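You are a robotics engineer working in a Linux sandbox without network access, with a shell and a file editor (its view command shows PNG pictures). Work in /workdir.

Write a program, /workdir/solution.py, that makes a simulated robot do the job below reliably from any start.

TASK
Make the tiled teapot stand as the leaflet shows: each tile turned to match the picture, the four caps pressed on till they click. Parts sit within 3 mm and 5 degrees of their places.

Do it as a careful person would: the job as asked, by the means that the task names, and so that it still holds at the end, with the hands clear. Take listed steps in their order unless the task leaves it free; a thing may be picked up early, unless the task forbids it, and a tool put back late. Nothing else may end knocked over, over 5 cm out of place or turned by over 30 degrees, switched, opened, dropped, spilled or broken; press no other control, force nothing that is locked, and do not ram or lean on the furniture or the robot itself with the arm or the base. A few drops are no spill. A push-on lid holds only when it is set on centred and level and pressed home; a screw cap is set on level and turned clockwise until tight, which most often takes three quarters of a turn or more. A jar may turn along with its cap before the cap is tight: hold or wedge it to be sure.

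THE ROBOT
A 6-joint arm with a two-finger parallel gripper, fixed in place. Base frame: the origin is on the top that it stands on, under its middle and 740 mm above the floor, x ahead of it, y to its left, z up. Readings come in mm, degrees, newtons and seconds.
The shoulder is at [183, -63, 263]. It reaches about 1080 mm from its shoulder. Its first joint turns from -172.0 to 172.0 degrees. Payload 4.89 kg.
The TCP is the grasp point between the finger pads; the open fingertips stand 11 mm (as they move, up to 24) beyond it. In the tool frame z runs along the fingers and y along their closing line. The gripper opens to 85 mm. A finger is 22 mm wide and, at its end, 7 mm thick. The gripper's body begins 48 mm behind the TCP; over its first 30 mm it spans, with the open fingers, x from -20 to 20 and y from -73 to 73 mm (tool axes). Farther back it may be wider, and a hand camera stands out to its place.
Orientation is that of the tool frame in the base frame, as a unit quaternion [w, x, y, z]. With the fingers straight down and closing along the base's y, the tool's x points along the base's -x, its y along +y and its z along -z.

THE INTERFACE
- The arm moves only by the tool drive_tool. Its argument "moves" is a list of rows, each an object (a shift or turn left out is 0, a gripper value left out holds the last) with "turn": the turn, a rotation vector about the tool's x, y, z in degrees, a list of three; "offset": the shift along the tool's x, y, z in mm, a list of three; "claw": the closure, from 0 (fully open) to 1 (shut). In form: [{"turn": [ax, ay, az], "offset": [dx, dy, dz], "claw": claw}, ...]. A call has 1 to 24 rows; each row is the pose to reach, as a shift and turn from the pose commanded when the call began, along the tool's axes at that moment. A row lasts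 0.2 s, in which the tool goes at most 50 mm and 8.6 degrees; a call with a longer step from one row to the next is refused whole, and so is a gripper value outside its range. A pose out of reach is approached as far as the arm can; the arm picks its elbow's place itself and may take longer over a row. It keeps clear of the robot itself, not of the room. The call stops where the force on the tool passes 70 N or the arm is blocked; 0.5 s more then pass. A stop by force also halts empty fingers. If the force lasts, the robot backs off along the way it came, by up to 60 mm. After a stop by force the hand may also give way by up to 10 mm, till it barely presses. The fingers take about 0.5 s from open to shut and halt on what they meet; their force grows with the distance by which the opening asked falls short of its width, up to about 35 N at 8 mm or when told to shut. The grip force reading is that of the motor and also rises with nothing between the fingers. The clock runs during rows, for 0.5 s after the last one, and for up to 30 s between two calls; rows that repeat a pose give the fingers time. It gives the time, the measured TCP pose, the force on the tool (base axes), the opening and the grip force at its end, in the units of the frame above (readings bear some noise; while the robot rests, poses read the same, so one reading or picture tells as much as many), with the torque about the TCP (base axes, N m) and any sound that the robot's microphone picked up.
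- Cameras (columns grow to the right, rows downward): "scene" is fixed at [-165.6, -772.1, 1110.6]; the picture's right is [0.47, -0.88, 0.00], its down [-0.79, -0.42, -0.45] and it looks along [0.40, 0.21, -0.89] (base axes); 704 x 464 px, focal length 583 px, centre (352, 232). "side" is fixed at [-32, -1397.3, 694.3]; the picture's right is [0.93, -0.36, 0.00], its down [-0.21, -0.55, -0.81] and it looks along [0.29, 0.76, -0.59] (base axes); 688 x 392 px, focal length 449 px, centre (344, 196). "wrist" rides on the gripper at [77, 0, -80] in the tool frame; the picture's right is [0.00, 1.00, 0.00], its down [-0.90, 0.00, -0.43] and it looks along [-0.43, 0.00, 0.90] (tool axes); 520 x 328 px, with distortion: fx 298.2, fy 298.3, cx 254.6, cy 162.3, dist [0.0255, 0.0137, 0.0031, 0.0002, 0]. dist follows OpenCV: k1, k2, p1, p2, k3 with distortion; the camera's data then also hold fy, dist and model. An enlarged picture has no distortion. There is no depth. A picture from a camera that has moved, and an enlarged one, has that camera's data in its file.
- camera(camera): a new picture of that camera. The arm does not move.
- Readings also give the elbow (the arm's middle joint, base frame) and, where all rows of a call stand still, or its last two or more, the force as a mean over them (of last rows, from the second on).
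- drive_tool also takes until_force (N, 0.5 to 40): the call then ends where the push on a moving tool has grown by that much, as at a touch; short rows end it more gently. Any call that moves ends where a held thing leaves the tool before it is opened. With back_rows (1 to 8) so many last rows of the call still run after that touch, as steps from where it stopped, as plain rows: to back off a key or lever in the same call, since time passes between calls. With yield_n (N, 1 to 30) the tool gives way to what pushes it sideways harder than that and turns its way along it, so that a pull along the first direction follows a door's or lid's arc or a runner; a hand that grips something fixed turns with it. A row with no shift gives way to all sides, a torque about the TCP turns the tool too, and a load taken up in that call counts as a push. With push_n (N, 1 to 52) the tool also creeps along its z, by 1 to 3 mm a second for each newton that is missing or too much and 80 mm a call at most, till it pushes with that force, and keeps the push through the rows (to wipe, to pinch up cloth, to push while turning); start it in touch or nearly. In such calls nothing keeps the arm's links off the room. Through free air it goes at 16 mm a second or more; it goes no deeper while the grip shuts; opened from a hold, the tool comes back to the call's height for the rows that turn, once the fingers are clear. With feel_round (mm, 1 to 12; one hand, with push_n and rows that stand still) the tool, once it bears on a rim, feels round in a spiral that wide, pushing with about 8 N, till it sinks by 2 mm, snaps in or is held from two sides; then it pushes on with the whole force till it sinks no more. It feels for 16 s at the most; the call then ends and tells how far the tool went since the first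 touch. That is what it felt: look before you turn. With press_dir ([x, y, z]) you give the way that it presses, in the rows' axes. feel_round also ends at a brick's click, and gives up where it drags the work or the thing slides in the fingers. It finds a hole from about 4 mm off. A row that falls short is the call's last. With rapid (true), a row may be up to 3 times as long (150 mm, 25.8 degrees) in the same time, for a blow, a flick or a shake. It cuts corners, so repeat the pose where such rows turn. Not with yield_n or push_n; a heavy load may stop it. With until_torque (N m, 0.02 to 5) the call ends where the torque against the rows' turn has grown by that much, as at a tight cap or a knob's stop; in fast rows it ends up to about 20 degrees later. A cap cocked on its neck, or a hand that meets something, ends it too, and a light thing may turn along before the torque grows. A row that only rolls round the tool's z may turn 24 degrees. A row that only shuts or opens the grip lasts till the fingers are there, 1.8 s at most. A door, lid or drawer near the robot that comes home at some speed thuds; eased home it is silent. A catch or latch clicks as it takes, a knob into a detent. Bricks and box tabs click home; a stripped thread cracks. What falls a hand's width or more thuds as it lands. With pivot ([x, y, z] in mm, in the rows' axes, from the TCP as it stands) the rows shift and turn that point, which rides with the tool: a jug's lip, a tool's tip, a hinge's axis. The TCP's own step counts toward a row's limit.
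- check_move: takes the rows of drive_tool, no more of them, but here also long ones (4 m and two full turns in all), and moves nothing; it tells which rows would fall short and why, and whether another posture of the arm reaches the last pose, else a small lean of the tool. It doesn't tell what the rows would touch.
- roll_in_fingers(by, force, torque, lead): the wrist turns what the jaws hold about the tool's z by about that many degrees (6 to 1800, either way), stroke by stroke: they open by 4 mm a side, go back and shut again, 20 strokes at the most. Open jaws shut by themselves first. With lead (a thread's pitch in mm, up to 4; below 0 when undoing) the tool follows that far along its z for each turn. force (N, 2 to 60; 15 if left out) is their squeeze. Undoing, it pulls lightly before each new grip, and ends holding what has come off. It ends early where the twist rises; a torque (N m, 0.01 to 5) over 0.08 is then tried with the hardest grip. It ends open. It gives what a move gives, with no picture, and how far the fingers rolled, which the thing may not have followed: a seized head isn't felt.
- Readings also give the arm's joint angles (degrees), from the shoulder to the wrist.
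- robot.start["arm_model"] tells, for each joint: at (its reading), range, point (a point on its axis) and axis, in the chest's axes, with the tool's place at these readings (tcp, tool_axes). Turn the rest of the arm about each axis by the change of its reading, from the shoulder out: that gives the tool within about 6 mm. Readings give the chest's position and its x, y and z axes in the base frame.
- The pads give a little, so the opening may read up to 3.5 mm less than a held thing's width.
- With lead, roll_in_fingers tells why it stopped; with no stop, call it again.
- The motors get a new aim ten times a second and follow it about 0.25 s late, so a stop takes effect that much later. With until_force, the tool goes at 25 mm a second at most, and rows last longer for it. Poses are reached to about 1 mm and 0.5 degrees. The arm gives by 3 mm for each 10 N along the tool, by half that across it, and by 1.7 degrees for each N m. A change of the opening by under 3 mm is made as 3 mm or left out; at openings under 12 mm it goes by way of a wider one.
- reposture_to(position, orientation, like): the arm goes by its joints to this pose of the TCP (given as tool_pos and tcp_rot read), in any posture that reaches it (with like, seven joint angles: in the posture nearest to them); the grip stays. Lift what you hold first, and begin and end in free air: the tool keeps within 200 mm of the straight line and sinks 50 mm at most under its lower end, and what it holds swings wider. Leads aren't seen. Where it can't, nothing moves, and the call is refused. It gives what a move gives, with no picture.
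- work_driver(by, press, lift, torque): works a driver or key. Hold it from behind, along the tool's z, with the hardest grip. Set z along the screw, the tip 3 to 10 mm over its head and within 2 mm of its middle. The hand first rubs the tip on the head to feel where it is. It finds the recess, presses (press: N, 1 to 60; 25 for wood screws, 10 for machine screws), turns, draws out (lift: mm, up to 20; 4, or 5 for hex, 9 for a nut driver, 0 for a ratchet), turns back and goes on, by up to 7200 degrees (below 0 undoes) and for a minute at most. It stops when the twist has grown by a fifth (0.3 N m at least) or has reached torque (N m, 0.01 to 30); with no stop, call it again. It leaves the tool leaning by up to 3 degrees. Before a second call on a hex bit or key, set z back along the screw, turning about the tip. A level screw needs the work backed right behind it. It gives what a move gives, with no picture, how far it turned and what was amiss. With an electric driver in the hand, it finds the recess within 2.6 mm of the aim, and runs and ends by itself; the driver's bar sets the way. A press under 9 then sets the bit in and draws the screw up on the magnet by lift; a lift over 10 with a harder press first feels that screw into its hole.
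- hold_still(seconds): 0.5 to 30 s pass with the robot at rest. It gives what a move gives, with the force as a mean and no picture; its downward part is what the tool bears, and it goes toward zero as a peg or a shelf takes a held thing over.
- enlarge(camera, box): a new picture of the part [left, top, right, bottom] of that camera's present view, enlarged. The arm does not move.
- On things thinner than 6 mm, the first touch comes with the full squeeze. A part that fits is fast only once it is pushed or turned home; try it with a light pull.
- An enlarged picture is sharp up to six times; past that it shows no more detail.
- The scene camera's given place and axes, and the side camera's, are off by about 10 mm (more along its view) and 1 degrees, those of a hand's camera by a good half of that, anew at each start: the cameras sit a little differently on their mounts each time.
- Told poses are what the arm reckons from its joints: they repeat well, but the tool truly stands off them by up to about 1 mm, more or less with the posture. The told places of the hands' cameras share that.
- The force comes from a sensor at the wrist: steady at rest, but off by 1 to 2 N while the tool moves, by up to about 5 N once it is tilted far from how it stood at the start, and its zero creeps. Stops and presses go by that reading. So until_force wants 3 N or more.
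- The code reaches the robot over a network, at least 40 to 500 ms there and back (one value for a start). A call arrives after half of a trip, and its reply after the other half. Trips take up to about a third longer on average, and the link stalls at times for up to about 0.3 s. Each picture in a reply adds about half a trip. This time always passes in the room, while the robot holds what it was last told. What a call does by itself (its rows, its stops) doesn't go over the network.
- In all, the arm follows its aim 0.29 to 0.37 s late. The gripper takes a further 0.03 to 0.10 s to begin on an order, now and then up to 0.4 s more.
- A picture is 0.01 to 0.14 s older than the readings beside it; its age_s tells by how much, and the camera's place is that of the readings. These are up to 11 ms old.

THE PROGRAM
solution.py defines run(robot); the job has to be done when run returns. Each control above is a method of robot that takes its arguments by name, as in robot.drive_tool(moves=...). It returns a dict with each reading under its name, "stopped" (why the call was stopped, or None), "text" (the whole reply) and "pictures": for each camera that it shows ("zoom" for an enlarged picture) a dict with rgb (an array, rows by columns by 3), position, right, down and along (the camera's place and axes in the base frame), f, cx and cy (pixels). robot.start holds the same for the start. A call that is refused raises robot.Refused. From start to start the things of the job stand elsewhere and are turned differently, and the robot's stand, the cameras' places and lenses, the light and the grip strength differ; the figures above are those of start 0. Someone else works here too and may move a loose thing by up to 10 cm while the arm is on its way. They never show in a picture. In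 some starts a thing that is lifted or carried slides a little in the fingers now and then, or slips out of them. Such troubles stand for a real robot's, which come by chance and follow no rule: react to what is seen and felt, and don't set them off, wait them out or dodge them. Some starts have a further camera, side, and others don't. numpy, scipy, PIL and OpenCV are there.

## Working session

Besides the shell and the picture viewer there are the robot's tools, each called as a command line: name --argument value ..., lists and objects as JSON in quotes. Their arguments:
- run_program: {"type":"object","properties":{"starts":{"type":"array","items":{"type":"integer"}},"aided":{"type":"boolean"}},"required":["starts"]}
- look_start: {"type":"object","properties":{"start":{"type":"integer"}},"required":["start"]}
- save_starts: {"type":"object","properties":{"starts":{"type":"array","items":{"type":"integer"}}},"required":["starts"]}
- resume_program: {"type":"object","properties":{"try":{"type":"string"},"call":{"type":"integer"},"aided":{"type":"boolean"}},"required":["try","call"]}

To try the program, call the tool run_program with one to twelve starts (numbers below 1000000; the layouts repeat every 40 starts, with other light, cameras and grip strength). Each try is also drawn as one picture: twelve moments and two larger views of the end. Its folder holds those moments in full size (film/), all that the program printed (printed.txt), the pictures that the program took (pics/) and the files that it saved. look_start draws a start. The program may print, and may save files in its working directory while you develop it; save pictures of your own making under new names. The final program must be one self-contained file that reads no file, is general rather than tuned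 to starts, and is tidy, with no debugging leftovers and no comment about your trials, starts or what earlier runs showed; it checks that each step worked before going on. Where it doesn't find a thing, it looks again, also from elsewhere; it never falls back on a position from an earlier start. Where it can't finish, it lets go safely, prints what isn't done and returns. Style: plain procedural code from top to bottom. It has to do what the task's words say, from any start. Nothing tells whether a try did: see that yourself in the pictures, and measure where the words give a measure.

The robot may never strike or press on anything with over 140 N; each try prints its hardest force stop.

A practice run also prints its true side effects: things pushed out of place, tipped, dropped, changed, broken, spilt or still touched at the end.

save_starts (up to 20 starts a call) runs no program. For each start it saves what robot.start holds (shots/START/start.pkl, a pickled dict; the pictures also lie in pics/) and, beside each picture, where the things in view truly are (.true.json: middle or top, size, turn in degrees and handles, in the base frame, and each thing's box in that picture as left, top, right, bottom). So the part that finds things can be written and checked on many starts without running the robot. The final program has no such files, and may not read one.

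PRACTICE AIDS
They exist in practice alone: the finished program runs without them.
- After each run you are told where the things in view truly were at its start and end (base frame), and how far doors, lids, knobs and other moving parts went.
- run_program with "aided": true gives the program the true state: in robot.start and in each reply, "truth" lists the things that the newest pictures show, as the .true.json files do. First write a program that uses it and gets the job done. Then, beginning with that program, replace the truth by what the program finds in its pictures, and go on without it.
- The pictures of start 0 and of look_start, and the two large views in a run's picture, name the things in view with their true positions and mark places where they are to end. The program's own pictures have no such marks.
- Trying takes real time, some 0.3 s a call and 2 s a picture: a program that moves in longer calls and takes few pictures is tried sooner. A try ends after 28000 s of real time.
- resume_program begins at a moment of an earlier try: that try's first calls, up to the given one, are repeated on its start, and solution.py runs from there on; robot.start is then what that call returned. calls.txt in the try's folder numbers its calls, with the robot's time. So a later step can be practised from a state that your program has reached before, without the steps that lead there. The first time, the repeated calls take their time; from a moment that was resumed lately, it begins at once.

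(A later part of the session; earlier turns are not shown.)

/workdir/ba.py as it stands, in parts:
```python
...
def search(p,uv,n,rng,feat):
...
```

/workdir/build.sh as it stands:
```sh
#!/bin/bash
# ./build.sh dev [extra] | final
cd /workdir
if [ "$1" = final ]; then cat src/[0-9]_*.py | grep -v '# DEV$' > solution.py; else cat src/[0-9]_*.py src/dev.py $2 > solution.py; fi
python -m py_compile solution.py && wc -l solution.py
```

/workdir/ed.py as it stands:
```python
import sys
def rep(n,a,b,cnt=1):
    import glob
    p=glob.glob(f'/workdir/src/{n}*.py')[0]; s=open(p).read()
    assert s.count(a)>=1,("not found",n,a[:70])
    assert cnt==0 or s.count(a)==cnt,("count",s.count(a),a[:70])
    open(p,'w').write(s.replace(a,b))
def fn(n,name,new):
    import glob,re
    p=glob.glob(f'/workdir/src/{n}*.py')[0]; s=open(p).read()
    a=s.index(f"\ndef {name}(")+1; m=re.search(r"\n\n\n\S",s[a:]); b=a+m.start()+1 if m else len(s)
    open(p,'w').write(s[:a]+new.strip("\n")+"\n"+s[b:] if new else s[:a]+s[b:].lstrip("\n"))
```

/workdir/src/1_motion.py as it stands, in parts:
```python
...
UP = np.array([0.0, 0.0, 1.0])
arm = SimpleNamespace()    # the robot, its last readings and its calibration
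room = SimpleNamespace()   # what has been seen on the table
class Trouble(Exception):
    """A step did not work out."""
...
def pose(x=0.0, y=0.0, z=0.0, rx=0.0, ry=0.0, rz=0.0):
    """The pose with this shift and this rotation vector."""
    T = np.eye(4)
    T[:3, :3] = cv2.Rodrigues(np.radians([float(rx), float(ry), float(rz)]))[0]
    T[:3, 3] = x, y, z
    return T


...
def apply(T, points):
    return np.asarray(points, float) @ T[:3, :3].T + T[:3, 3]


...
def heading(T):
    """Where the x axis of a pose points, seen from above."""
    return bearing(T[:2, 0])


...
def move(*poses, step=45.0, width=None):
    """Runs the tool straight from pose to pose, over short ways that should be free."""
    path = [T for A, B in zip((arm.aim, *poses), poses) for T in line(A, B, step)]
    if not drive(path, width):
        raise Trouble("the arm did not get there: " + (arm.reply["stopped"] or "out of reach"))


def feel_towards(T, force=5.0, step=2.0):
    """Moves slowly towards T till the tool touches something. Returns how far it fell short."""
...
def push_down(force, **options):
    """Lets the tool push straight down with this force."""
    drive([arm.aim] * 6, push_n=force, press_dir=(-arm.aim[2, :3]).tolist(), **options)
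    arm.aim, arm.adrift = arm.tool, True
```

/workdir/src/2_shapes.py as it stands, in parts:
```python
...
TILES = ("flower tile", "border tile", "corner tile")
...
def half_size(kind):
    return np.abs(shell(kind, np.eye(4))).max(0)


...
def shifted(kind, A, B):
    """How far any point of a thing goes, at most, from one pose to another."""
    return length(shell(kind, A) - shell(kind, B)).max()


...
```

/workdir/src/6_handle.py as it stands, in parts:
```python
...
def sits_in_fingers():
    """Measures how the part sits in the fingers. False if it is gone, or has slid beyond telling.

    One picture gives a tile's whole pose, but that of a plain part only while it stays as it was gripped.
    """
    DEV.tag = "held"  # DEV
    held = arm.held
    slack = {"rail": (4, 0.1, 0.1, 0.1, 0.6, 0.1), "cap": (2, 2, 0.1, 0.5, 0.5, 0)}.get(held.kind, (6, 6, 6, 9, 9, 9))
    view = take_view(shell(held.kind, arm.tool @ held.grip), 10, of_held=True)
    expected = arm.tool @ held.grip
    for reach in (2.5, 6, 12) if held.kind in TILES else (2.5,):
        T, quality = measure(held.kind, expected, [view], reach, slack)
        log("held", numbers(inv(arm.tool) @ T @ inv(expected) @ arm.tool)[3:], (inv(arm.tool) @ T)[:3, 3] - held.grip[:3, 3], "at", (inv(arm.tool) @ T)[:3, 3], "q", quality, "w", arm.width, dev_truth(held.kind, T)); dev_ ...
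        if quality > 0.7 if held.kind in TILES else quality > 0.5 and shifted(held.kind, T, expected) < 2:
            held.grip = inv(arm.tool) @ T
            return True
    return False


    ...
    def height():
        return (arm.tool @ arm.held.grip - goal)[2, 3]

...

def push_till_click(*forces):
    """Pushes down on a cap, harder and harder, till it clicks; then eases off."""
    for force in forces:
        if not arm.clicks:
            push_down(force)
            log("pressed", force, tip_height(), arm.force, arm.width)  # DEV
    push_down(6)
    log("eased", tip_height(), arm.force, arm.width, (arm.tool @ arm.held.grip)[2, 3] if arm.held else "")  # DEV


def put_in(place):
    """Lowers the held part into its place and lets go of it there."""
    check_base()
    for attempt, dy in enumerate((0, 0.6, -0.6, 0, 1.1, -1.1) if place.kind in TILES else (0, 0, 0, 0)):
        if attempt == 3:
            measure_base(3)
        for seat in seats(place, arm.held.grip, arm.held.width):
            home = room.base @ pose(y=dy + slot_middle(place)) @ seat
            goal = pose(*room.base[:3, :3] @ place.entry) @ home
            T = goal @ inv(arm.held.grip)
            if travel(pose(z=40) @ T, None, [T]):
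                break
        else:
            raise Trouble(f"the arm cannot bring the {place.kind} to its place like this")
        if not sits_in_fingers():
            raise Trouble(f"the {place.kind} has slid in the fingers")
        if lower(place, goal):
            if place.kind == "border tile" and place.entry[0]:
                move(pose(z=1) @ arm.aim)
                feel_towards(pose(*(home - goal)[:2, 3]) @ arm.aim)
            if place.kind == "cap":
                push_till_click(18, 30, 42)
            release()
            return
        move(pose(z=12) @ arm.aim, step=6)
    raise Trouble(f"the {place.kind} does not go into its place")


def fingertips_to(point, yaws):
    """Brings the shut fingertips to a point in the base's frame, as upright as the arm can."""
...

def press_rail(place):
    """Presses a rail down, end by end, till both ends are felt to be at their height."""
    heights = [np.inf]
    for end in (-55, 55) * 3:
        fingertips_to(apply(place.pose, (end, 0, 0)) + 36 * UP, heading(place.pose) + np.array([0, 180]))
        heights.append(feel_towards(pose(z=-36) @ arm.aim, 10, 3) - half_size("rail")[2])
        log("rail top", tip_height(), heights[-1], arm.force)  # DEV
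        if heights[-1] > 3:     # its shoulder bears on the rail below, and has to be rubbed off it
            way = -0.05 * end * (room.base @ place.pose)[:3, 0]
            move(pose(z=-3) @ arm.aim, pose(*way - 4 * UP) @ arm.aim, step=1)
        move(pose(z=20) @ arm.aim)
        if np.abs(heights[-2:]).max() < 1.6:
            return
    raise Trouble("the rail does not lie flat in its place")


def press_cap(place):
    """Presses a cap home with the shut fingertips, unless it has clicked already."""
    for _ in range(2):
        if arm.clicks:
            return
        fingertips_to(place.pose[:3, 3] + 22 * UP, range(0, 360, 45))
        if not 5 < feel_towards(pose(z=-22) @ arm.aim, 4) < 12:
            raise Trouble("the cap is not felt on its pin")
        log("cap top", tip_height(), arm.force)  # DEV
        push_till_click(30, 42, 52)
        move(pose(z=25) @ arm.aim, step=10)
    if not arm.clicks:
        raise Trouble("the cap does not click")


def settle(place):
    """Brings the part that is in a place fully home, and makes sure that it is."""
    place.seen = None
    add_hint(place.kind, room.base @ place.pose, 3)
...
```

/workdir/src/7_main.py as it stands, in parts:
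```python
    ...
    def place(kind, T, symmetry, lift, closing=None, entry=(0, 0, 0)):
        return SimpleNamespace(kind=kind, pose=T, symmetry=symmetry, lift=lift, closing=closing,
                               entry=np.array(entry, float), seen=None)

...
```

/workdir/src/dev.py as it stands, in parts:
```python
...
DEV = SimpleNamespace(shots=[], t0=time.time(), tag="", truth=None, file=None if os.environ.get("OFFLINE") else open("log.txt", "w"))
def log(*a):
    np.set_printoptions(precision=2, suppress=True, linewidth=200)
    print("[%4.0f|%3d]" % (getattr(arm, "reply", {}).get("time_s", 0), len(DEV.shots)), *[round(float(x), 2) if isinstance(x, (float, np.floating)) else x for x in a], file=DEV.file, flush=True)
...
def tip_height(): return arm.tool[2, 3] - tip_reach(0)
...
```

View /workdir/runs/025_start48/film.png

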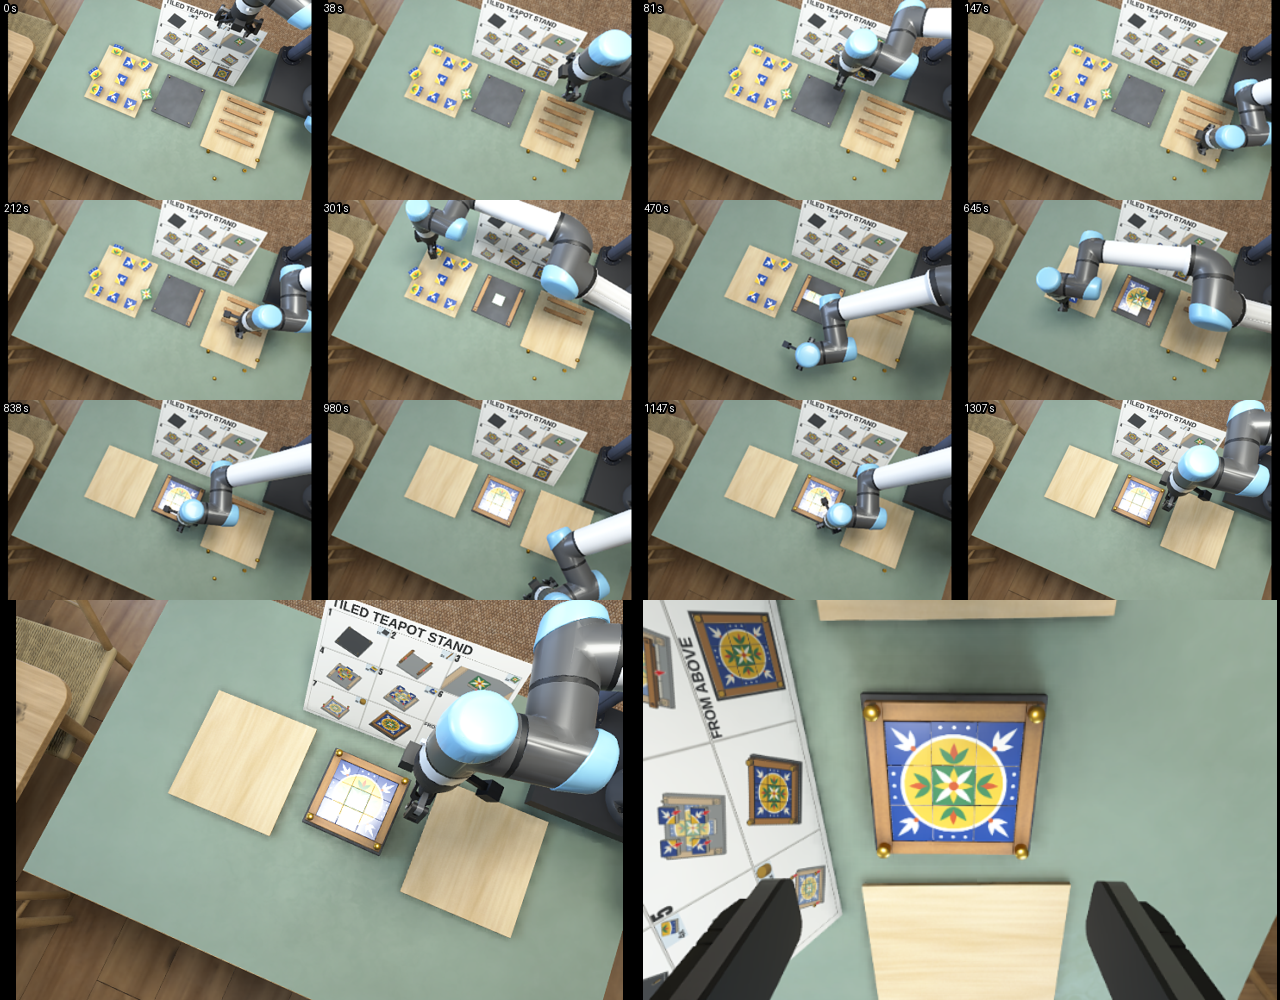

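```bash
cd /workdir && ls -l --time-style=full-iso runs/025_start*/log.txt runs/025_start*/solution.py solution.py | cut -c30-; ./lg 025_start3 395 440 200 | sed 's/| truth.*//'; echo; ./lg 025_start3 890 935 200 | sed 's/| truth.*//'; echo; ./lg 025_start51 1130 1400 200 | sed 's/| truth.*//'
```

```text
5 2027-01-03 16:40:19.042678589 +0000 runs/025_start3/log.txt
8 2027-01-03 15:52:05.450327015 +0000 runs/025_start3/solution.py
9 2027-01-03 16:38:45.274682800 +0000 runs/025_start48/log.txt
8 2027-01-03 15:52:05.570478143 +0000 runs/025_start48/solution.py
6 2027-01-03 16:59:26.558627056 +0000 runs/025_start51/log.txt
8 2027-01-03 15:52:06.167462486 +0000 runs/025_start51/solution.py
8 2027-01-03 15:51:04.246137264 +0000 solution.py
[ 395| 72] placed border tile [0.11 0.81 0.02] [ 0.13 -0.18 -0.21] q 1.0
[ 395| 72] ===== border tile [ -0. -48.] call 263
[ 399| 73] examine border tile [ 380.47 -919.96 20. ] 0.94 [(0.91, 2), (0.66, 32)]
[ 402| 75] -> [ 379.86 -919.52 15.78] yaw 92.16 tilt 0.18 q 1.0 
[ 402| 75] plan cost 289.41 yaw 92.16 lean 20.0 stance [ 0. -20. 0.] False room 278.17
[ 405| 76] pregrasp [ 0.18 0.2 -0.19 0.01 0. 0.03] 1.0
[ 410| 76] gripped 48.1 of 47.44 force [0.5 1.2 2.7] [ 0.19 -0.67 -0.34 -0.03 -0.12 0.02]
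[ 413| 77] held [ 0.17 -0.15 0.2 ] [-0.39 0.01 0.13] at [-0.72 0.01 21.25] q 0.68 w 48.1 
[ 413| 77] held [ 0.16 -0.15 0.19] [-0.39 0.01 0.13] at [-0.72 0.01 21.25] q 0.68 w 48.1 
[ 413| 77] held [ 0.16 -0.15 0.19] [-0.39 0.01 0.14] at [-0.72 0.01 21.25] q 0.68 w 48.1 
[ 418| 77] TROUBLE the border tile did not come up cleanly
[ 418| 77] ===== border tile [ -0. -48.] call 281
[ 422| 78] examine border tile [ 379.86 -919.52 15.78] 2.0 [(0.93, 2), (0.66, 92), (0.65, 32), (0.62, 70)]
[ 425| 80] -> [ 379.53 -919.36 16.5 ] yaw 92.1 tilt 0.47 q 1.0 
[ 425| 80] plan cost 288.05 yaw 92.1 lean 20.0 stance [ 0. -20. 0.] False room 278.06
[ 428| 81] pregrasp [ 0.1 -0.2 -0.36 0.06 0.06 0.02] 1.0
[ 433| 81] gripped 48.1 of 47.44 force [0.1 0.3 1.3] [-0.1 -0.26 -0.53 0.16 -0.04 -0.24]
[ 435| 82] held [ 0.2 -0.35 -0. ] [-0.59 0.03 0.72] at [-0.6 0.03 22.18] q 0.7 w 48.1 

[ 892|166] -> [ 175.57 -237.7 15.03] yaw 89.73 tilt 179.84 q 0.73 
[ 892|166] plan cost 364.33 yaw 89.73 lean 10.0 stance [ 0. 10. 0.] False room 16.83
[ 897|167] pregrasp [-0.05 -0.06 -0.22 -0. -0.2 -0.06] 0.79
[ 902|167] gripped 18.0 of 18.0 force [-0.5 1.6 1.5] [-0.37 0.25 0.22 0.11 -0.18 -0.02]
[ 905|168] held [-0.01 1.21 0.06] [0.68 0.03 0.08] at [-9.94 0.03 24.78] q 0.75 w 18.0 
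[ 911|168] TROUBLE the rail did not come up cleanly
[ 911|168] ===== rail [82. 0.] call 656
[ 914|169] base check [-0.14 0.13 -0. ] 0.8
[ 925|171] placed flower tile [-0.11 0.16 -0.01] [-0.14 0.05 -0.16] q 0.95
[ 925|171] placed border tile [-0.01 0.88 -0.03] [-0.02 -0.09 -0.26] q 0.97
[ 925|171] placed border tile [-0.35 -0.12 0.13] [-0.03 -0.22 0.06] q 0.99
[ 925|171] placed border tile [-0.06 -0.06 -0.04] [-0.15 0.1 -0.2 ] q 1.0
[ 925|171] placed border tile [-0.65 -0.25 0.04] [ 0.09 -0.03 -0.14] q 1.0
[ 925|171] placed corner tile [ 0.04 0.2 -0.07] [ 0.53 -0.08 -0.05] q 0.95
[ 925|171] placed corner tile [-0.59 0.45 -0. ] [-0.17 0.26 0.14] q 1.0
[ 925|171] placed corner tile [-0.46 -0.4 0.15] [ 0.13 -0.08 -0.05] q 1.0
[ 925|171] placed corner tile [-0.32 -0.46 0.07] [-0.37 0.1 -0.06] q 0.97
[ 931|172] examine rail [ 175.57 -237.7 15.03] 2.0 [(0.76, 4)]
[ 935|174] -> [ 176.09 -237.85 15.23] yaw 89.62 tilt 179.85 q 0.73 
[ 935|174] plan cost 364.83 yaw 89.62 lean 10.0 stance [ 0. 10. 0.] False room 17.18

[1130|192] examine rail [ 643.02 -119.39 16.54] 2.0 [(0.96, 2), (0.8, 52)]
[1138|193] SWUNG -1 [ 435.88 -136.81 150. ] [-39.6 25.1 0. 105.7 -49.2 -90. -90.1]
[1141|194] -> [ 643.03 -120.17 15.3 ] yaw 134.87 tilt 179.4 q 0.82 
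[1141|194] plan cost 255.02 yaw -45.13 lean 0.0 stance [0. 0. 0.] True room 115.75
[1145|195] pregrasp [ 0.59 0.61 -0.28 0. 0.09 -0.18] 0.95
[1150|195] gripped 18.0 of 18.0 force [0.5 0.3 0.7] [-0.06 0.2 0.11 -0.15 -0.06 -0.1 ]
[1152|196] held [ 0.02 1.33 -0.03] [ 0.41 0.17 -0.06] at [-11.48 0.17 24.67] q 0.8 w 18.0 
[1158|196] TROUBLE the rail did not come up cleanly
[1158|196] ===== rail [-82. 0.] call 791
[1161|197] base check [ 0.01 0.6 -0.08] 0.88
[1171|199] placed flower tile [0.23 0.88 0.21] [ 0. -0.07 0.04] q 0.94
[1171|199] placed border tile [0.15 1.57 0.33] [-0.2 -0.07 -0.01] q 0.99
[1171|199] placed border tile [0.05 0.63 0.18] [ 0.06 0.08 -0.15] q 1.0
[1171|199] placed border tile [0.27 0.91 0.21] [0.18 0.37 0.02] q 1.0
[1171|199] placed border tile [-0.05 0.56 0.13] [-0.05 0.27 -0.02] q 1.0
[1171|199] placed corner tile [0.13 0.92 0.37] [ 0.14 -0.11 0.12] q 0.96
[1171|199] placed corner tile [0.19 0.72 0.23] [-0.42 0.49 0.12] q 1.0
[1171|199] placed corner tile [-0.18 -0.13 0.11] [ 0.29 -0.17 -0.06] q 1.0
[1171|199] placed corner tile [0.05 0.29 0.23] [-0.26 0.29 -0.11] q 0.99
[1181|199] SWUNG 1 [ 435.88 -136.81 150. ] [-39.6 2.5 0. 136.4 138.9 90. 89.9]
[1184|200] examine rail [ 643.03 -120.17 15.3 ] 2.0 [(0.97, 2), (0.94, 51)]
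[1192|201] SWUNG -1 [ 435.88 -136.81 150. ] [-39.7 24.9 0. 105.9 -49. -89.9 -90.3]
[1195|202] -> [ 642.86 -119.56 16.54] yaw 135.16 tilt 179.82 q 0.67 
[1195|202] plan cost 253.29 yaw -44.84 lean 0.0 stance [0. 0. 0.] True room 115.98
[1199|203] pregrasp [-0.32 0.06 -0.05 0. 0.16 0.11] 0.96
[1204|203] gripped 18.0 of 18.0 force [0.2 0.6 1.4] [ 0.28 -0.12 0.14 -0.04 -0.11 -0.18]
[1207|204] held [ 0. 0.09 -0.08] [-0.16 0.06 -0.01] at [-12.37 0.06 24.92] q 0.82 w 18.0 
[1210|205] base check [-0.08 0.43 -0.02] 0.88
[1212|206] held [ 0.01 -0.03 -0.1 ] [ 0.08 0.05 -0.01] at [-12.29 0.11 24.91] q 0.85 w 18.0 
[1214|206] lined up 0 [-0.2 0.14 0.18 0.44]
[1218|206] lowered [ 0.21 -0.09 -0.74 -0.11 0.08 0.15] F [0.1 0.3 0.7] [-0.07, 0.0, -0.01]
[1226|206] rail top 34.48 6.48 [0.4 0.3 1.6]
[1234|206] rail top 34.28 6.28 [0.3 0.3 1.7]
[1242|206] rail top 34.28 6.28 [0.5 0.1 1.8]
[1249|206] rail top 34.28 6.28 [-0.1 0.4 1.9]
[1257|206] rail top 34.28 6.28 [0.6 0.3 2. ]
[1265|206] rail top 34.28 6.28 [0.1 0.3 1.3]
[1268|206] TROUBLE the rail does not lie flat in its place
[1268|206] ===== rail [-82. 0.] call 862
[1271|207] base check [ 0.06 0.52 -0.06] 0.71
[1281|209] placed flower tile [0.58 0.98 0.3 ] [ 0.04 -0.08 -0.07] q 0.94
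[1281|209] placed border tile [0.67 1.64 0.48] [-0.21 -0.2 -0.16] q 0.99
[1281|209] placed border tile [0.51 0.76 0.22] [ 0.08 0.12 -0.1 ] q 1.0
[1281|209] placed border tile [0.58 1.04 0.3 ] [ 0.24 0.43 -0.06] q 1.0
[1281|209] placed border tile [0.55 0.72 0.19] [-0.14 0.31 -0.15] q 1.0
[1281|209] placed corner tile [0.62 0.97 0.53] [-0.08 -0.06 -0.08] q 0.94
[1281|209] placed corner tile [0.72 0.86 0.35] [-0.52 0.55 -0.05] q 1.0
[1281|209] placed corner tile [ 0.45 -0.02 0.13] [ 0.22 -0.17 -0.03] q 1.0
[1281|209] placed corner tile [0.52 0.39 0.27] [-0.1 0.08 -0.11] q 0.99
[1286|210] examine rail [347.54 0.38 21. ] 3.0 [(0.77, 22)]
[1288|212] -> [347.54 0.38 24.77] yaw 133.89 tilt 178.44 q 0.84 
[1288|212] plan cost 572.19 yaw 133.89 lean 0.0 stance [0. 0. 0.] True room 94.31
[1292|213] pregrasp [ 0.48 -0.14 -0.23 -0.03 -0.02 0.09] 0.59
[1297|213] TROUBLE the fingers met something on their way round the rail
[1297|213] ===== rail [-82. 0.] call 885
[1299|214] base check [ 0.24 -0.34 -0.05] 0.85
[1309|216] placed flower tile [0.36 0.77 0.34] [-0.01 -0.02 -0.09] q 0.93
[1309|216] placed border tile [0.48 1.47 0.4 ] [-0.17 -0.1 -0.2 ] q 0.99
[1309|216] placed border tile [0.24 0.56 0.37] [ 0.06 -0.03 -0.16] q 1.0
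[1309|216] placed border tile [0.4 0.8 0.31] [ 0.11 0.33 -0.15] q 1.0
[1309|216] placed border tile [0.32 0.51 0.26] [ 0.03 0.29 -0.11] q 1.0
[1309|216] placed corner tile [0.51 0.87 0.43] [ 0.5 -0.41 -0.04] q 0.94
[1309|216] placed corner tile [0.52 0.68 0.33] [-0.57 0.73 -0.05] q 1.0
[1309|216] placed corner tile [ 0.18 -0.23 0.29] [ 0.56 -0.38 -0.04] q 1.0
[1309|216] placed corner tile [0.17 0.3 0.4 ] [-0.62 0.9 -0.09] q 0.99
[1314|217] examine rail [347.54 0.38 24.77] 2.0 [(0.69, 20)]
[1316|219] -> [347.54 0.38 25.18] yaw 133.89 tilt 178.35 q 0.99 
[1316|219] plan cost 620.86 yaw -46.11 lean 0.0 stance [0. 0. 0.] True room 137.97
[1320|220] pregrasp [ 0.11 -0.61 -0.07 -0.01 0.05 0.11] 0.6
[1325|220] gripped 17.7 of 18.0 force [0.3 0.8 2.8] [-0.3 -0.11 -0.92 0.26 0.02 0.05]
[1328|221] held [ 0. -0.61 -0.02] [0.21 0. 0.04] at [-11.47 0. 25.98] q 0.95 w 17.7 
[1330|222] base check [-0.04 0.43 -0.05] 0.92
[1333|223] held [-0.01 -0.27 0.06] [-0.08 -0.04 0.03] at [-11.54 -0.04 26.01] q 0.95 w 17.7 
[1334|223] lined up 0 [-0.15 -0.04 -0.05 0.03]
[1337|223] lowered [ 0.29 0.16 -0.8 -0.11 0.01 0.05] F [0.3 0.6 5.1] [0.01, -0.01, 0.03]
[1344|223] rail top 33.88 5.88 [0.2 0.2 1. ]
[1352|223] rail top 27.88 -0.12 [0.2 0. 1.9]
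[1359|223] rail top 27.98 -0.02 [0.3 0. 2.1]
[1362|224] base check [-0.01 0.5 -0.15] 0.7
[1366|225] placed rail [0.23 0.19 0.12] [ 0. -0. -0.02] q 0.93
[1366|225] ===== rail [82. 0.] call 939
[1368|226] base check [ 0.09 0.2 -0.11] 0.95
[1378|228] placed flower tile [0.43 0.76 0.47] [ 0.06 0.02 -0.04] q 0.93
[1378|228] placed border tile [0.47 1.48 0.43] [ 0. 0.49 -0.14] q 1.0
[1378|228] placed border tile [0.31 0.51 0.4 ] [ 0.02 0.35 -0.18] q 1.0
[1378|228] placed border tile [0.41 0.75 0.55] [ 0.02 -0.05 -0.12] q 1.0
[1378|228] placed border tile [0.46 0.7 0.5 ] [-0.04 -0.03 -0.09] q 1.0
[1378|228] placed corner tile [0.29 0.74 0.57] [-0.59 0.73 -0.05] q 1.0
[1378|228] placed corner tile [0.46 0.91 0.49] [ 0.42 -0.35 -0.03] q 1.0
[1378|228] placed corner tile [ 0.51 -0.02 0.45] [-0.67 0.94 -0.04] q 1.0
[1378|228] placed corner tile [ 0.33 -0.01 0.5 ] [ 0.66 -0.28 -0.03] q 1.0
[1387|228] SWUNG 1 [ 435.88 -136.81 150. ] [-39.7 2.5 0. 136.3 138.8 89.9 90.1]
```

```bash
cd /workdir && python - <<'E'
import re,glob,numpy as np
R={'rail':[],'cap':[],'tile':[]}
for f in sorted(glob.glob('runs/0[12]*/log.txt')):
    if f<'runs/012': continue
    kind=None
    for l in open(f):
        m=re.search(r'===== (\w+)',l)
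        if m: kind=m[1] if m[1] in('rail','cap') else 'tile'
        m=re.search(r'held \[(.*?)\] \[(.*?)\] at .* q ([\d.]+)',l)
        if m and kind:
            r=np.array(m[1].split(),float); t=np.array(m[2].split(),float); R[kind].append((np.abs(r).max(),np.linalg.norm(t),float(m[3]),f[5:-8],l[:10]))
for k,v in R.items():
    a=np.array([x[:3] for x in v]); print(k,len(v),'pct',np.percentile(a,[5,50,90],axis=0).round(2).tolist())
    for x in v:
        if x[0]>(0.7 if k!='tile' else 2) or x[1]>(0.7 if k!='tile' else 2) or x[2]<0.72: print('   ',round(x[0],2),round(x[1],2),*x[2:])
E
```

```text
rail 163 pct [[0.05, 0.02, 0.67], [0.26, 0.22, 0.87], [0.87, 1.22, 0.93]]
    0.14 0.82 0.75 012_start16 [ 162| 29]
    0.2 1.2 0.9 012_start16 [ 172| 31]
    0.14 0.05 0.66 012_start16 [ 230| 41]
    0.14 0.96 0.74 012_start16 [ 885|142]
    0.57 0.86 0.71 012_start16 [ 949|151]
    0.26 1.03 0.76 012_start2 [ 159| 34]
    0.22 1.66 0.69 012_start2 [ 218| 48]
    0.34 1.04 0.92 012_start2 [ 226| 50]
    0.06 0.84 0.91 012_start2 [ 717|143]
    0.54 2.36 0.79 012_start2 [ 754|150]
    0.2 2.45 0.77 012_start2 [ 759|152]
    0.64 1.05 0.76 012_start2 [ 821|160]
    0.16 1.73 0.81 012_start2 [ 878|170]
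    0.67 0.75 0.87 012_start2 [ 926|176]
    0.31 2.23 0.79 013_start2 [ 755|  5]
    0.18 0.94 0.83 013_start2 [ 758|  6]
    0.44 2.45 0.86 013_start2 [ 765|  7]
    0.34 1.23 0.91 013_start2 [ 766|  8]
    0.73 1.07 0.8 013_start2 [ 773|  9]
    0.97 1.62 0.84 013_start2 [ 775| 10]
    0.26 1.83 0.88 013_start2 [ 779| 11]
    0.88 0.99 0.9 013_start2 [ 781| 12]
    0.21 2.18 0.8 013_start2 [ 785| 13]
    0.92 1.71 0.91 013_start2 [ 787| 14]
    0.32 1.2 0.88 013_start2 [ 790| 15]
    0.21 1.65 0.94 013_start2 [ 798| 17]
    0.17 1.37 0.35 014_start0 [ 190| 33]
    1.46 0.44 0.71 014_start0 [ 190| 33]
    0.08 3.25 0.26 014_start0 [ 218| 34]
    0.66 4.0 0.41 014_start0 [ 218| 34]
    1.99 5.33 0.49 014_start0 [ 218| 34]
    0.16 0.32 0.68 014_start0 [ 496| 86]
    0.04 0.18 0.68 014_start9 [ 229| 48]
    0.84 0.21 0.92 015_start15 [ 218| 46]
    2.39 0.19 0.91 015_start15 [ 241| 48]
    0.9 0.29 0.8 015_start15 [1126|241]
    0.36 0.28 0.68 015_start8 [ 163| 37]
    0.92 0.14 0.93 015_start8 [ 171| 39]
    0.38 0.2 0.67 015_start8 [ 225| 45]
    0.91 0.1 0.93 015_start8 [ 251| 51]
    0.19 0.48 0.69 019_start40 [ 139| 29]
    0.73 0.49 0.89 019_start40 [ 240| 45]
    0.2 0.2 0.68 019_start48 [ 208| 46]
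    0.38 0.28 0.69 019_start51 [ 250| 42]
    1.09 0.14 0.9 021_start17 [ 214| 35]
    1.01 0.21 0.8 021_start17 [ 950|169]
    0.6 0.28 0.67 021_start51 [ 149| 30]
    0.54 4.11 0.38 021_start51 [ 173| 35]
    0.82 0.28 0.92 025_start3 [ 163| 32]
    0.19 0.1 0.67 025_start3 [ 227| 45]
    0.89 0.16 0.9 025_start3 [ 235| 47]
    1.21 0.69 0.75 025_start3 [ 905|168]
    1.06 0.3 0.75 025_start3 [ 948|176]
    1.06 0.22 0.76 025_start3 [ 990|185]
    0.22 0.1 0.66 025_start48 [ 153| 37]
    0.75 0.16 0.92 025_start48 [ 220| 48]
    1.03 0.12 0.89 025_start48 [ 936|187]
    0.74 0.05 0.91 025_start51 [ 170| 32]
    1.33 0.45 0.8 025_start51 [1152|196]
cap 121 pct [[0.03, 0.07, 0.69], [0.16, 0.27, 1.0], [0.97, 1.01, 1.0]]
    1.11 1.61 1.0 012_start16 [1038|165]
    0.88 0.36 0.83 012_start16 [1070|171]
    1.0 0.67 1.0 012_start16 [1175|184]
    0.27 1.01 1.0 012_start16 [1184|186]
    0.72 0.34 1.0 012_start16 [1243|192]
    1.11 0.86 1.0 012_start16 [1313|199]
    0.15 1.78 1.0 012_start16 [1378|208]
    0.03 0.59 0.71 012_start16 [1387|210]
    0.88 1.09 1.0 012_start2 [ 986|183]
    0.64 0.82 0.93 012_start2 [1032|191]
    0.37 1.27 0.93 012_start2 [1040|192]
    1.79 0.91 0.87 012_start2 [1048|193]
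    1.02 1.14 1.0 012_start2 [1086|199]
    0.54 0.96 1.0 012_start2 [1179|214]
    1.43 1.9 1.0 012_start2 [1288|232]
    0.71 0.45 1.0 012_start2 [1327|240]
    0.57 0.73 0.95 012_start2 [1390|247]
    0.27 0.41 0.69 012_start2 [1406|249]
    0.37 0.29 0.68 012_start2 [1417|250]
    1.26 1.66 1.0 013_start2 [ 822| 23]
    1.21 0.18 0.8 013_start2 [ 826| 24]
    0.8 0.14 0.9 013_start2 [ 855| 27]
    1.3 1.64 1.0 013_start2 [ 884| 33]
    1.2 0.23 0.84 013_start2 [ 887| 34]
    0.44 0.31 0.47 014_start9 [1024|196]
    2.89 0.43 0.55 014_start9 [1024|196]
    8.34 1.3 0.69 014_start9 [1024|196]
    0.02 0.13 0.65 015_start15 [1530|331]
    0.45 1.05 0.88 019_start40 [1208|239]
    0.07 2.04 0.56 021_start51 [1382|240]
    0.97 0.2 0.61 025_start48 [1221|226]
    0.91 0.54 0.79 025_start51 [1840|300]
    0.35 1.26 0.93 025_start51 [1911|312]
tile 229 pct [[0.01, 0.03, 0.88], [0.15, 0.28, 1.0], [0.64, 0.76, 1.0]]
    1.03 4.58 1.0 015_start15 [ 888|193]
    18.25 3.66 0.28 015_start8 [ 378| 74]
    0.67 5.69 1.0 015_start8 [ 378| 74]
    0.26 3.72 0.94 021_start51 [ 502| 85]
    14.55 19.96 0.2 021_start51 [1033|181]
    0.43 6.43 0.99 021_start51 [1033|181]
    0.2 0.41 0.68 025_start3 [ 413| 77]
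    0.19 0.41 0.68 025_start3 [ 413| 77]
    0.19 0.41 0.68 025_start3 [ 413| 77]
    0.35 0.93 0.7 025_start3 [ 435| 82]
    0.34 4.59 0.95 025_start48 [ 288| 62]
    0.08 2.49 1.0 025_start48 [ 558|120]
    2.92 6.68 1.0 025_start48 [ 762|155]
    11.59 2.99 0.27 025_start51 [ 477| 79]
    1.46 6.36 1.0 025_start51 [ 477| 79]
    0.61 3.92 1.0 025_start51 [ 734|132]
```

```bash
cd /workdir && python - <<'E'
from ed import *
rep(6, '''        if quality > 0.7 if held.kind in TILES else quality > 0.5 and shifted(held.kind, T, expected) < 2:
''', '''        stayed = shifted(held.kind, T, expected) < (1.6 if held.kind == "cap" else 2.6)
        if (stayed and quality > 0.5) or (held.kind in TILES and quality > 0.7):
''')
rep(6, '''            if place.kind == "cap":
                push_till_click(18, 30, 42)
''', '')
fn(6, "push_till_click", "")
fn(6, "press_cap", '''def press_cap(place):
    """Presses a cap down on its pin, harder and harder, till it clicks."""
    for _ in range(2):
        if arm.clicks:
            return
        fingertips_to(place.pose[:3, 3] + 22 * UP, range(0, 360, 45))
        if not 5 < feel_towards(pose(z=-22) @ arm.aim, 4) < 12:
            raise Trouble("the cap is not felt on its pin")
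        log("cap top", tip_height(), arm.force)  # DEV
        for force in (30, 42, 52):
            push_down(force)
            log("pressed", force, tip_height(), arm.force)  # DEV
            if arm.clicks:
                break
        move(pose(z=45) @ arm.aim, step=10)
    if not arm.clicks:
        raise Trouble("the cap does not click")
''')
fn(6, "press_rail", '''def press_rail(place):
    """Presses a rail down, end by end, till both ends are felt to be at their height."""
    heights = [np.inf]
    for vigour, end in product((1, 1.6, 2.2, 2.2), (-1, 1)):
        fingertips_to(apply(place.pose, (55 * end, 0, 0)) + 36 * UP, heading(place.pose) + np.array([0, 180]))
        heights.append(feel_towards(pose(z=-36) @ arm.aim, 10, 3) - half_size("rail")[2])
        log("rail top", tip_height(), heights[-1], arm.force)  # DEV
        if heights[-1] > 3:     # its shoulder bears on the rail below, and has to be rubbed off it
            way = -2.75 * end * (room.base @ place.pose)[:3, 0] - 4 * UP
            move(pose(z=-3 * vigour) @ arm.aim, pose(*vigour * way) @ arm.aim, step=1)
            log("rubbed", tip_height(), arm.force)  # DEV
        move(pose(z=25) @ arm.aim)
        if np.abs(heights[-2:]).max() < 1.6:
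            return
    raise Trouble("the rail does not lie flat in its place")
''')
E
grep -n -B3 -A4 'def put_in' src/6_handle.py; ./build.sh dev; ./lg 025_start51 1560 2000 150 | sed 's/| truth.*//' | grep -v -e bore -e placed | head -90
```

```text
283-    return np.mean(sides) - place.pose[1, 3] if place.kind in TILES and len(sides) == 2 else 0.0
284-
285-
286:def put_in(place):
287-    """Lowers the held part into its place and lets go of it there."""
288-    check_base()
289-    for attempt, dy in enumerate((0, 0.6, -0.6, 0, 1.1, -1.1) if place.kind in TILES else (0, 0, 0, 0)):
290-        if attempt == 3:
1703 solution.py
[1561|257] cap top 42.58 [0.4 0.1 1.7]
[1563|257] !! heard: snap
[1563|257] pressed 30 41.28 [-5.9 -1. 28.5] 0.0
[1565|257] eased 41.38 [-0.2 0. 4.6] 0.0 
[1566|257] ===== cap [-82. 82.] call 1070
[1576|257] SWUNG -1 [ 435.88 -136.81 150. ] [-39.4 25.1 0. 105.6 -49.3 -90.2 90.3]
[1605|262] examine cap [ 409.02 -345.51 9. ] 0.99 [(0.99, 0), (0.88, 151)]
[1616|265] -> [ 409.34 -346.34 6. ] yaw 0.0 tilt 0.0 q 0.85 
[1616|265] plan cost 204.5 yaw 60.0 lean 0.0 stance [0. 0. 0.] True room 224.13
[1620|266] pregrasp [ 0.22 -0.02 0.16 -0. -0.07 -0.05] 0.85
[1625|266] gripped 15.6 of 15.9 force [-0.2 -0.3 1.6] [-0.03 -0.16 -0.24 -0.1 -0.06 -0. ]
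[1628|267] held [-0.06 -0.3 -0. ] [-0.29 0.21 -0.11] at [-0.24 0.21 20.13] q 1.0 w 15.6 
[1633|268] base check [-0.38 -0.12 -0.08] 0.73
[1636|269] held [-0.04 -0.21 -0. ] [ 0.12 -0.03 -0.07] at [-0.13 0.18 20.06] q 1.0 w 15.6 
[1637|269] lined up 0 [0.04 0.04 0.03 0.03]
[1640|269] lowered [ 0.12 0.09 1.94 -0.14 0.14 -0.04] F [ 0. -0.4 0.8] [0.05, -0.02, 0.0]
[1642|269] pressed 18 30.98 [ 1.4 -0.7 19.1] 15.6
[1644|269] pressed 30 28.28 [ 1.9 -0.7 30.3] 15.6
[1646|269] pressed 42 28.28 [ 0. -2.4 43. ] 15.6
[1648|269] eased 28.58 [0.1 0.1 0.9] 15.6 32.44
[1656|269] cap top 42.48 [-0.3 0.1 1.5]
[1659|269] !! heard: snap
[1659|269] pressed 30 40.88 [ 1.1 -0.3 30.1] 0.0
[1661|269] eased 40.98 [ 0.3 -0.2 8.1] 0.0 
[1662|269] ===== cap [-82. -82.] call 1127
[1672|269] SWUNG 1 [ 435.88 -136.81 150. ] [-39.6 2.7 0. 136.2 138.7 90. 90.2]
[1691|274] examine cap [ 555.02 -305.51 9. ] 0.98 [(0.99, 88), (0.93, 4)]
[1706|277] -> [ 554.2 -301.23 15. ] yaw 0.0 tilt 0.0 q 0.88 
[1706|277] plan cost 222.08 yaw 150.0 lean 0.0 stance [0. 0. 0.] True room 288.71
[1710|278] pregrasp [-0.01 0.22 0.28 0.02 0.01 0.01] 0.87
[1714|278] gripped 15.9 of 15.9 force [-0.1 0. 1.5] [ 0.16 0.5 0.06 0.14 0.08 -0.2 ]
[1717|279] held [-0.03 -0.28 0. ] [ 0.16 0.23 -0.1 ] at [-0.03 0.23 19.71] q 1.0 w 15.9 
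[1721|280] base check [0.57 0.34 0.47] 0.91
[1745|285] held [-0.02 -0.26 0. ] [ 0.09 -0.05 -0.09] at [ 0.06 0.18 19.62] q 1.0 w 15.9 
[1748|285] lined up 1 [ 0.15 -0.04 0.14 -0.07]
[1751|285] lowered [ 0.17 0.41 -0.22 -0.19 0.07 -0.08] F [-0.4 0.3 5.1] [0.0, -0.03, 0.0]
[1753|285] !! heard: snap
[1753|285] pressed 18 28.48 [-2.6 1.3 17.8] 15.6
[1755|285] eased 28.48 [-0.1 -0.1 5. ] 15.6 32.78
[1758|285] ===== cap [ 82. -82.] call 1188
[1764|286] examine cap [182.19 458.9 9. ] 0.89 []
[1768|287] examine cap [182.19 458.9 9. ] 0.89 []
[1773|288] examine cap [182.19 458.9 9. ] 0.89 []
[1775|289] examine cap [150.19 436.9 9. ] 0.87 []
[1780|290] examine cap [150.19 436.9 9. ] 0.87 []
[1790|291] examine cap [150.19 436.9 9. ] 0.87 []
[1792|292] examine cap [170.73 430.39 9. ] 0.83 []
[1796|293] examine cap [170.73 430.39 9. ] 0.83 []
[1801|294] examine cap [170.73 430.39 9. ] 0.83 []
[1815|295] examine cap [ 626.67 -356.62 6. ] 2.0 [(0.62, 6)]
[1825|298] -> [ 626.75 -356.54 6. ] yaw 0.0 tilt 180.0 q 0.73 
[1825|298] plan cost 207.27 yaw -75.0 lean 50.0 stance [ 0. -33. 0.] False room 221.42
[1832|299] pregrasp [ 0.13 -0.07 -0.5 -0.14 0.01 -0.03] 0.9
[1837|299] gripped 15.6 of 15.9 force [-0.1 -1.1 1.5] [-0.24 -0.12 -0.36 -0.23 -0. -0.08]
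[1840|300] held [-0.28 0.91 -0.32] [0.29 0.23 0.4 ] at [-5.7 0.23 23.6 ] q 0.79 w 15.6 
[1846|302] free spot [ 503.09 -399.22 0. ] 0.13 0.11 0.13
[1852|302] set down 0.25 [ 503.29 -399.2 9.83] 98.02
[1857|303] examine cap [ 503.29 -399.2 8. ] 1.5 [(0.98, 2)]
[1872|306] -> [ 504.21 -401.32 8.38] yaw 97.79 tilt 88.07 q 0.91 
[1876|307] examine cap [ 504.21 -401.32 8.38] 2.0 [(0.99, 0)]
[1891|310] -> [ 504.08 -401.36 8.37] yaw 98.58 tilt 88.28 q 0.9 
[1891|310] plan cost 192.1 yaw -75.21 lean 50.0 stance [ 0. -33. 0.] False room 239.84
[1903|311] pregrasp [ 0.52 0.11 0.29 -0.03 -0.1 0.04] 0.86
[1908|311] gripped 15.6 of 15.9 force [-0.5 -1. 2. ] [ 0.07 -0.1 -0.26 -0.19 0.1 -0.19]
[1911|312] held [-0.07 -0.35 0.06] [ 0.9 0.21 -0.85] at [-3.68 0.21 22.88] q 0.93 w 15.6 
[1917|314] free spot [ 503.09 -399.22 0. ] 0.13 0.12 0.13
[1923|314] set down 0.55 [ 503.58 -398.75 9.57] 4.88
[1928|315] examine cap [ 503.58 -398.75 8. ] 1.5 [(0.98, 2)]
[1943|318] -> [ 503.64 -398.87 6. ] yaw 0.0 tilt 0.0 q 0.84 
[1943|318] plan cost 204.85 yaw 90.0 lean 0.0 stance [0. 0. 0.] True room 332.03
[1949|319] pregrasp [ 0.14 -0.11 0.13 0.04 -0.01 0.02] 0.94
[1953|319] gripped 15.9 of 15.9 force [0.1 0. 1.3] [-0.12 -0.08 0.46 -0.08 0.24 -0. ]
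[1956|320] held [-0.04 -0.21 -0. ] [ 0.24 0.21 -0.09] at [ 0.28 0.21 19.48] q 1.0 w 15.9 
[1961|321] base check [0.44 0.07 0.06] 1.0
[1964|322] held [-0.03 -0.24 -0. ] [ 0.05 -0.01 -0.1 ] at [ 0.33 0.2 19.38] q 1.0 w 15.9 
[1965|322] lined up 0 [ 0.31 -0.16 0.35 -0.12]
[1968|322] lowered [-0.09 -0.33 2.22 -0.08 -0.09 -0.15] F [ 0. -0.2 1.6] [0.04, -0.03, -0.01]
[1970|322] pressed 18 31.38 [-4.3 0.9 17.6] 15.9
[1972|322] !! heard: snap
[1972|322] pressed 30 28.48 [-7.7 1.2 29.8] 15.9
[1974|322] eased 28.48 [-1.2 0.3 4.7] 15.9 33.02
[1976|322] ===== None None call 1322
[1980|323] base check [ 0.1 0.69 -0.13] 0.81
```

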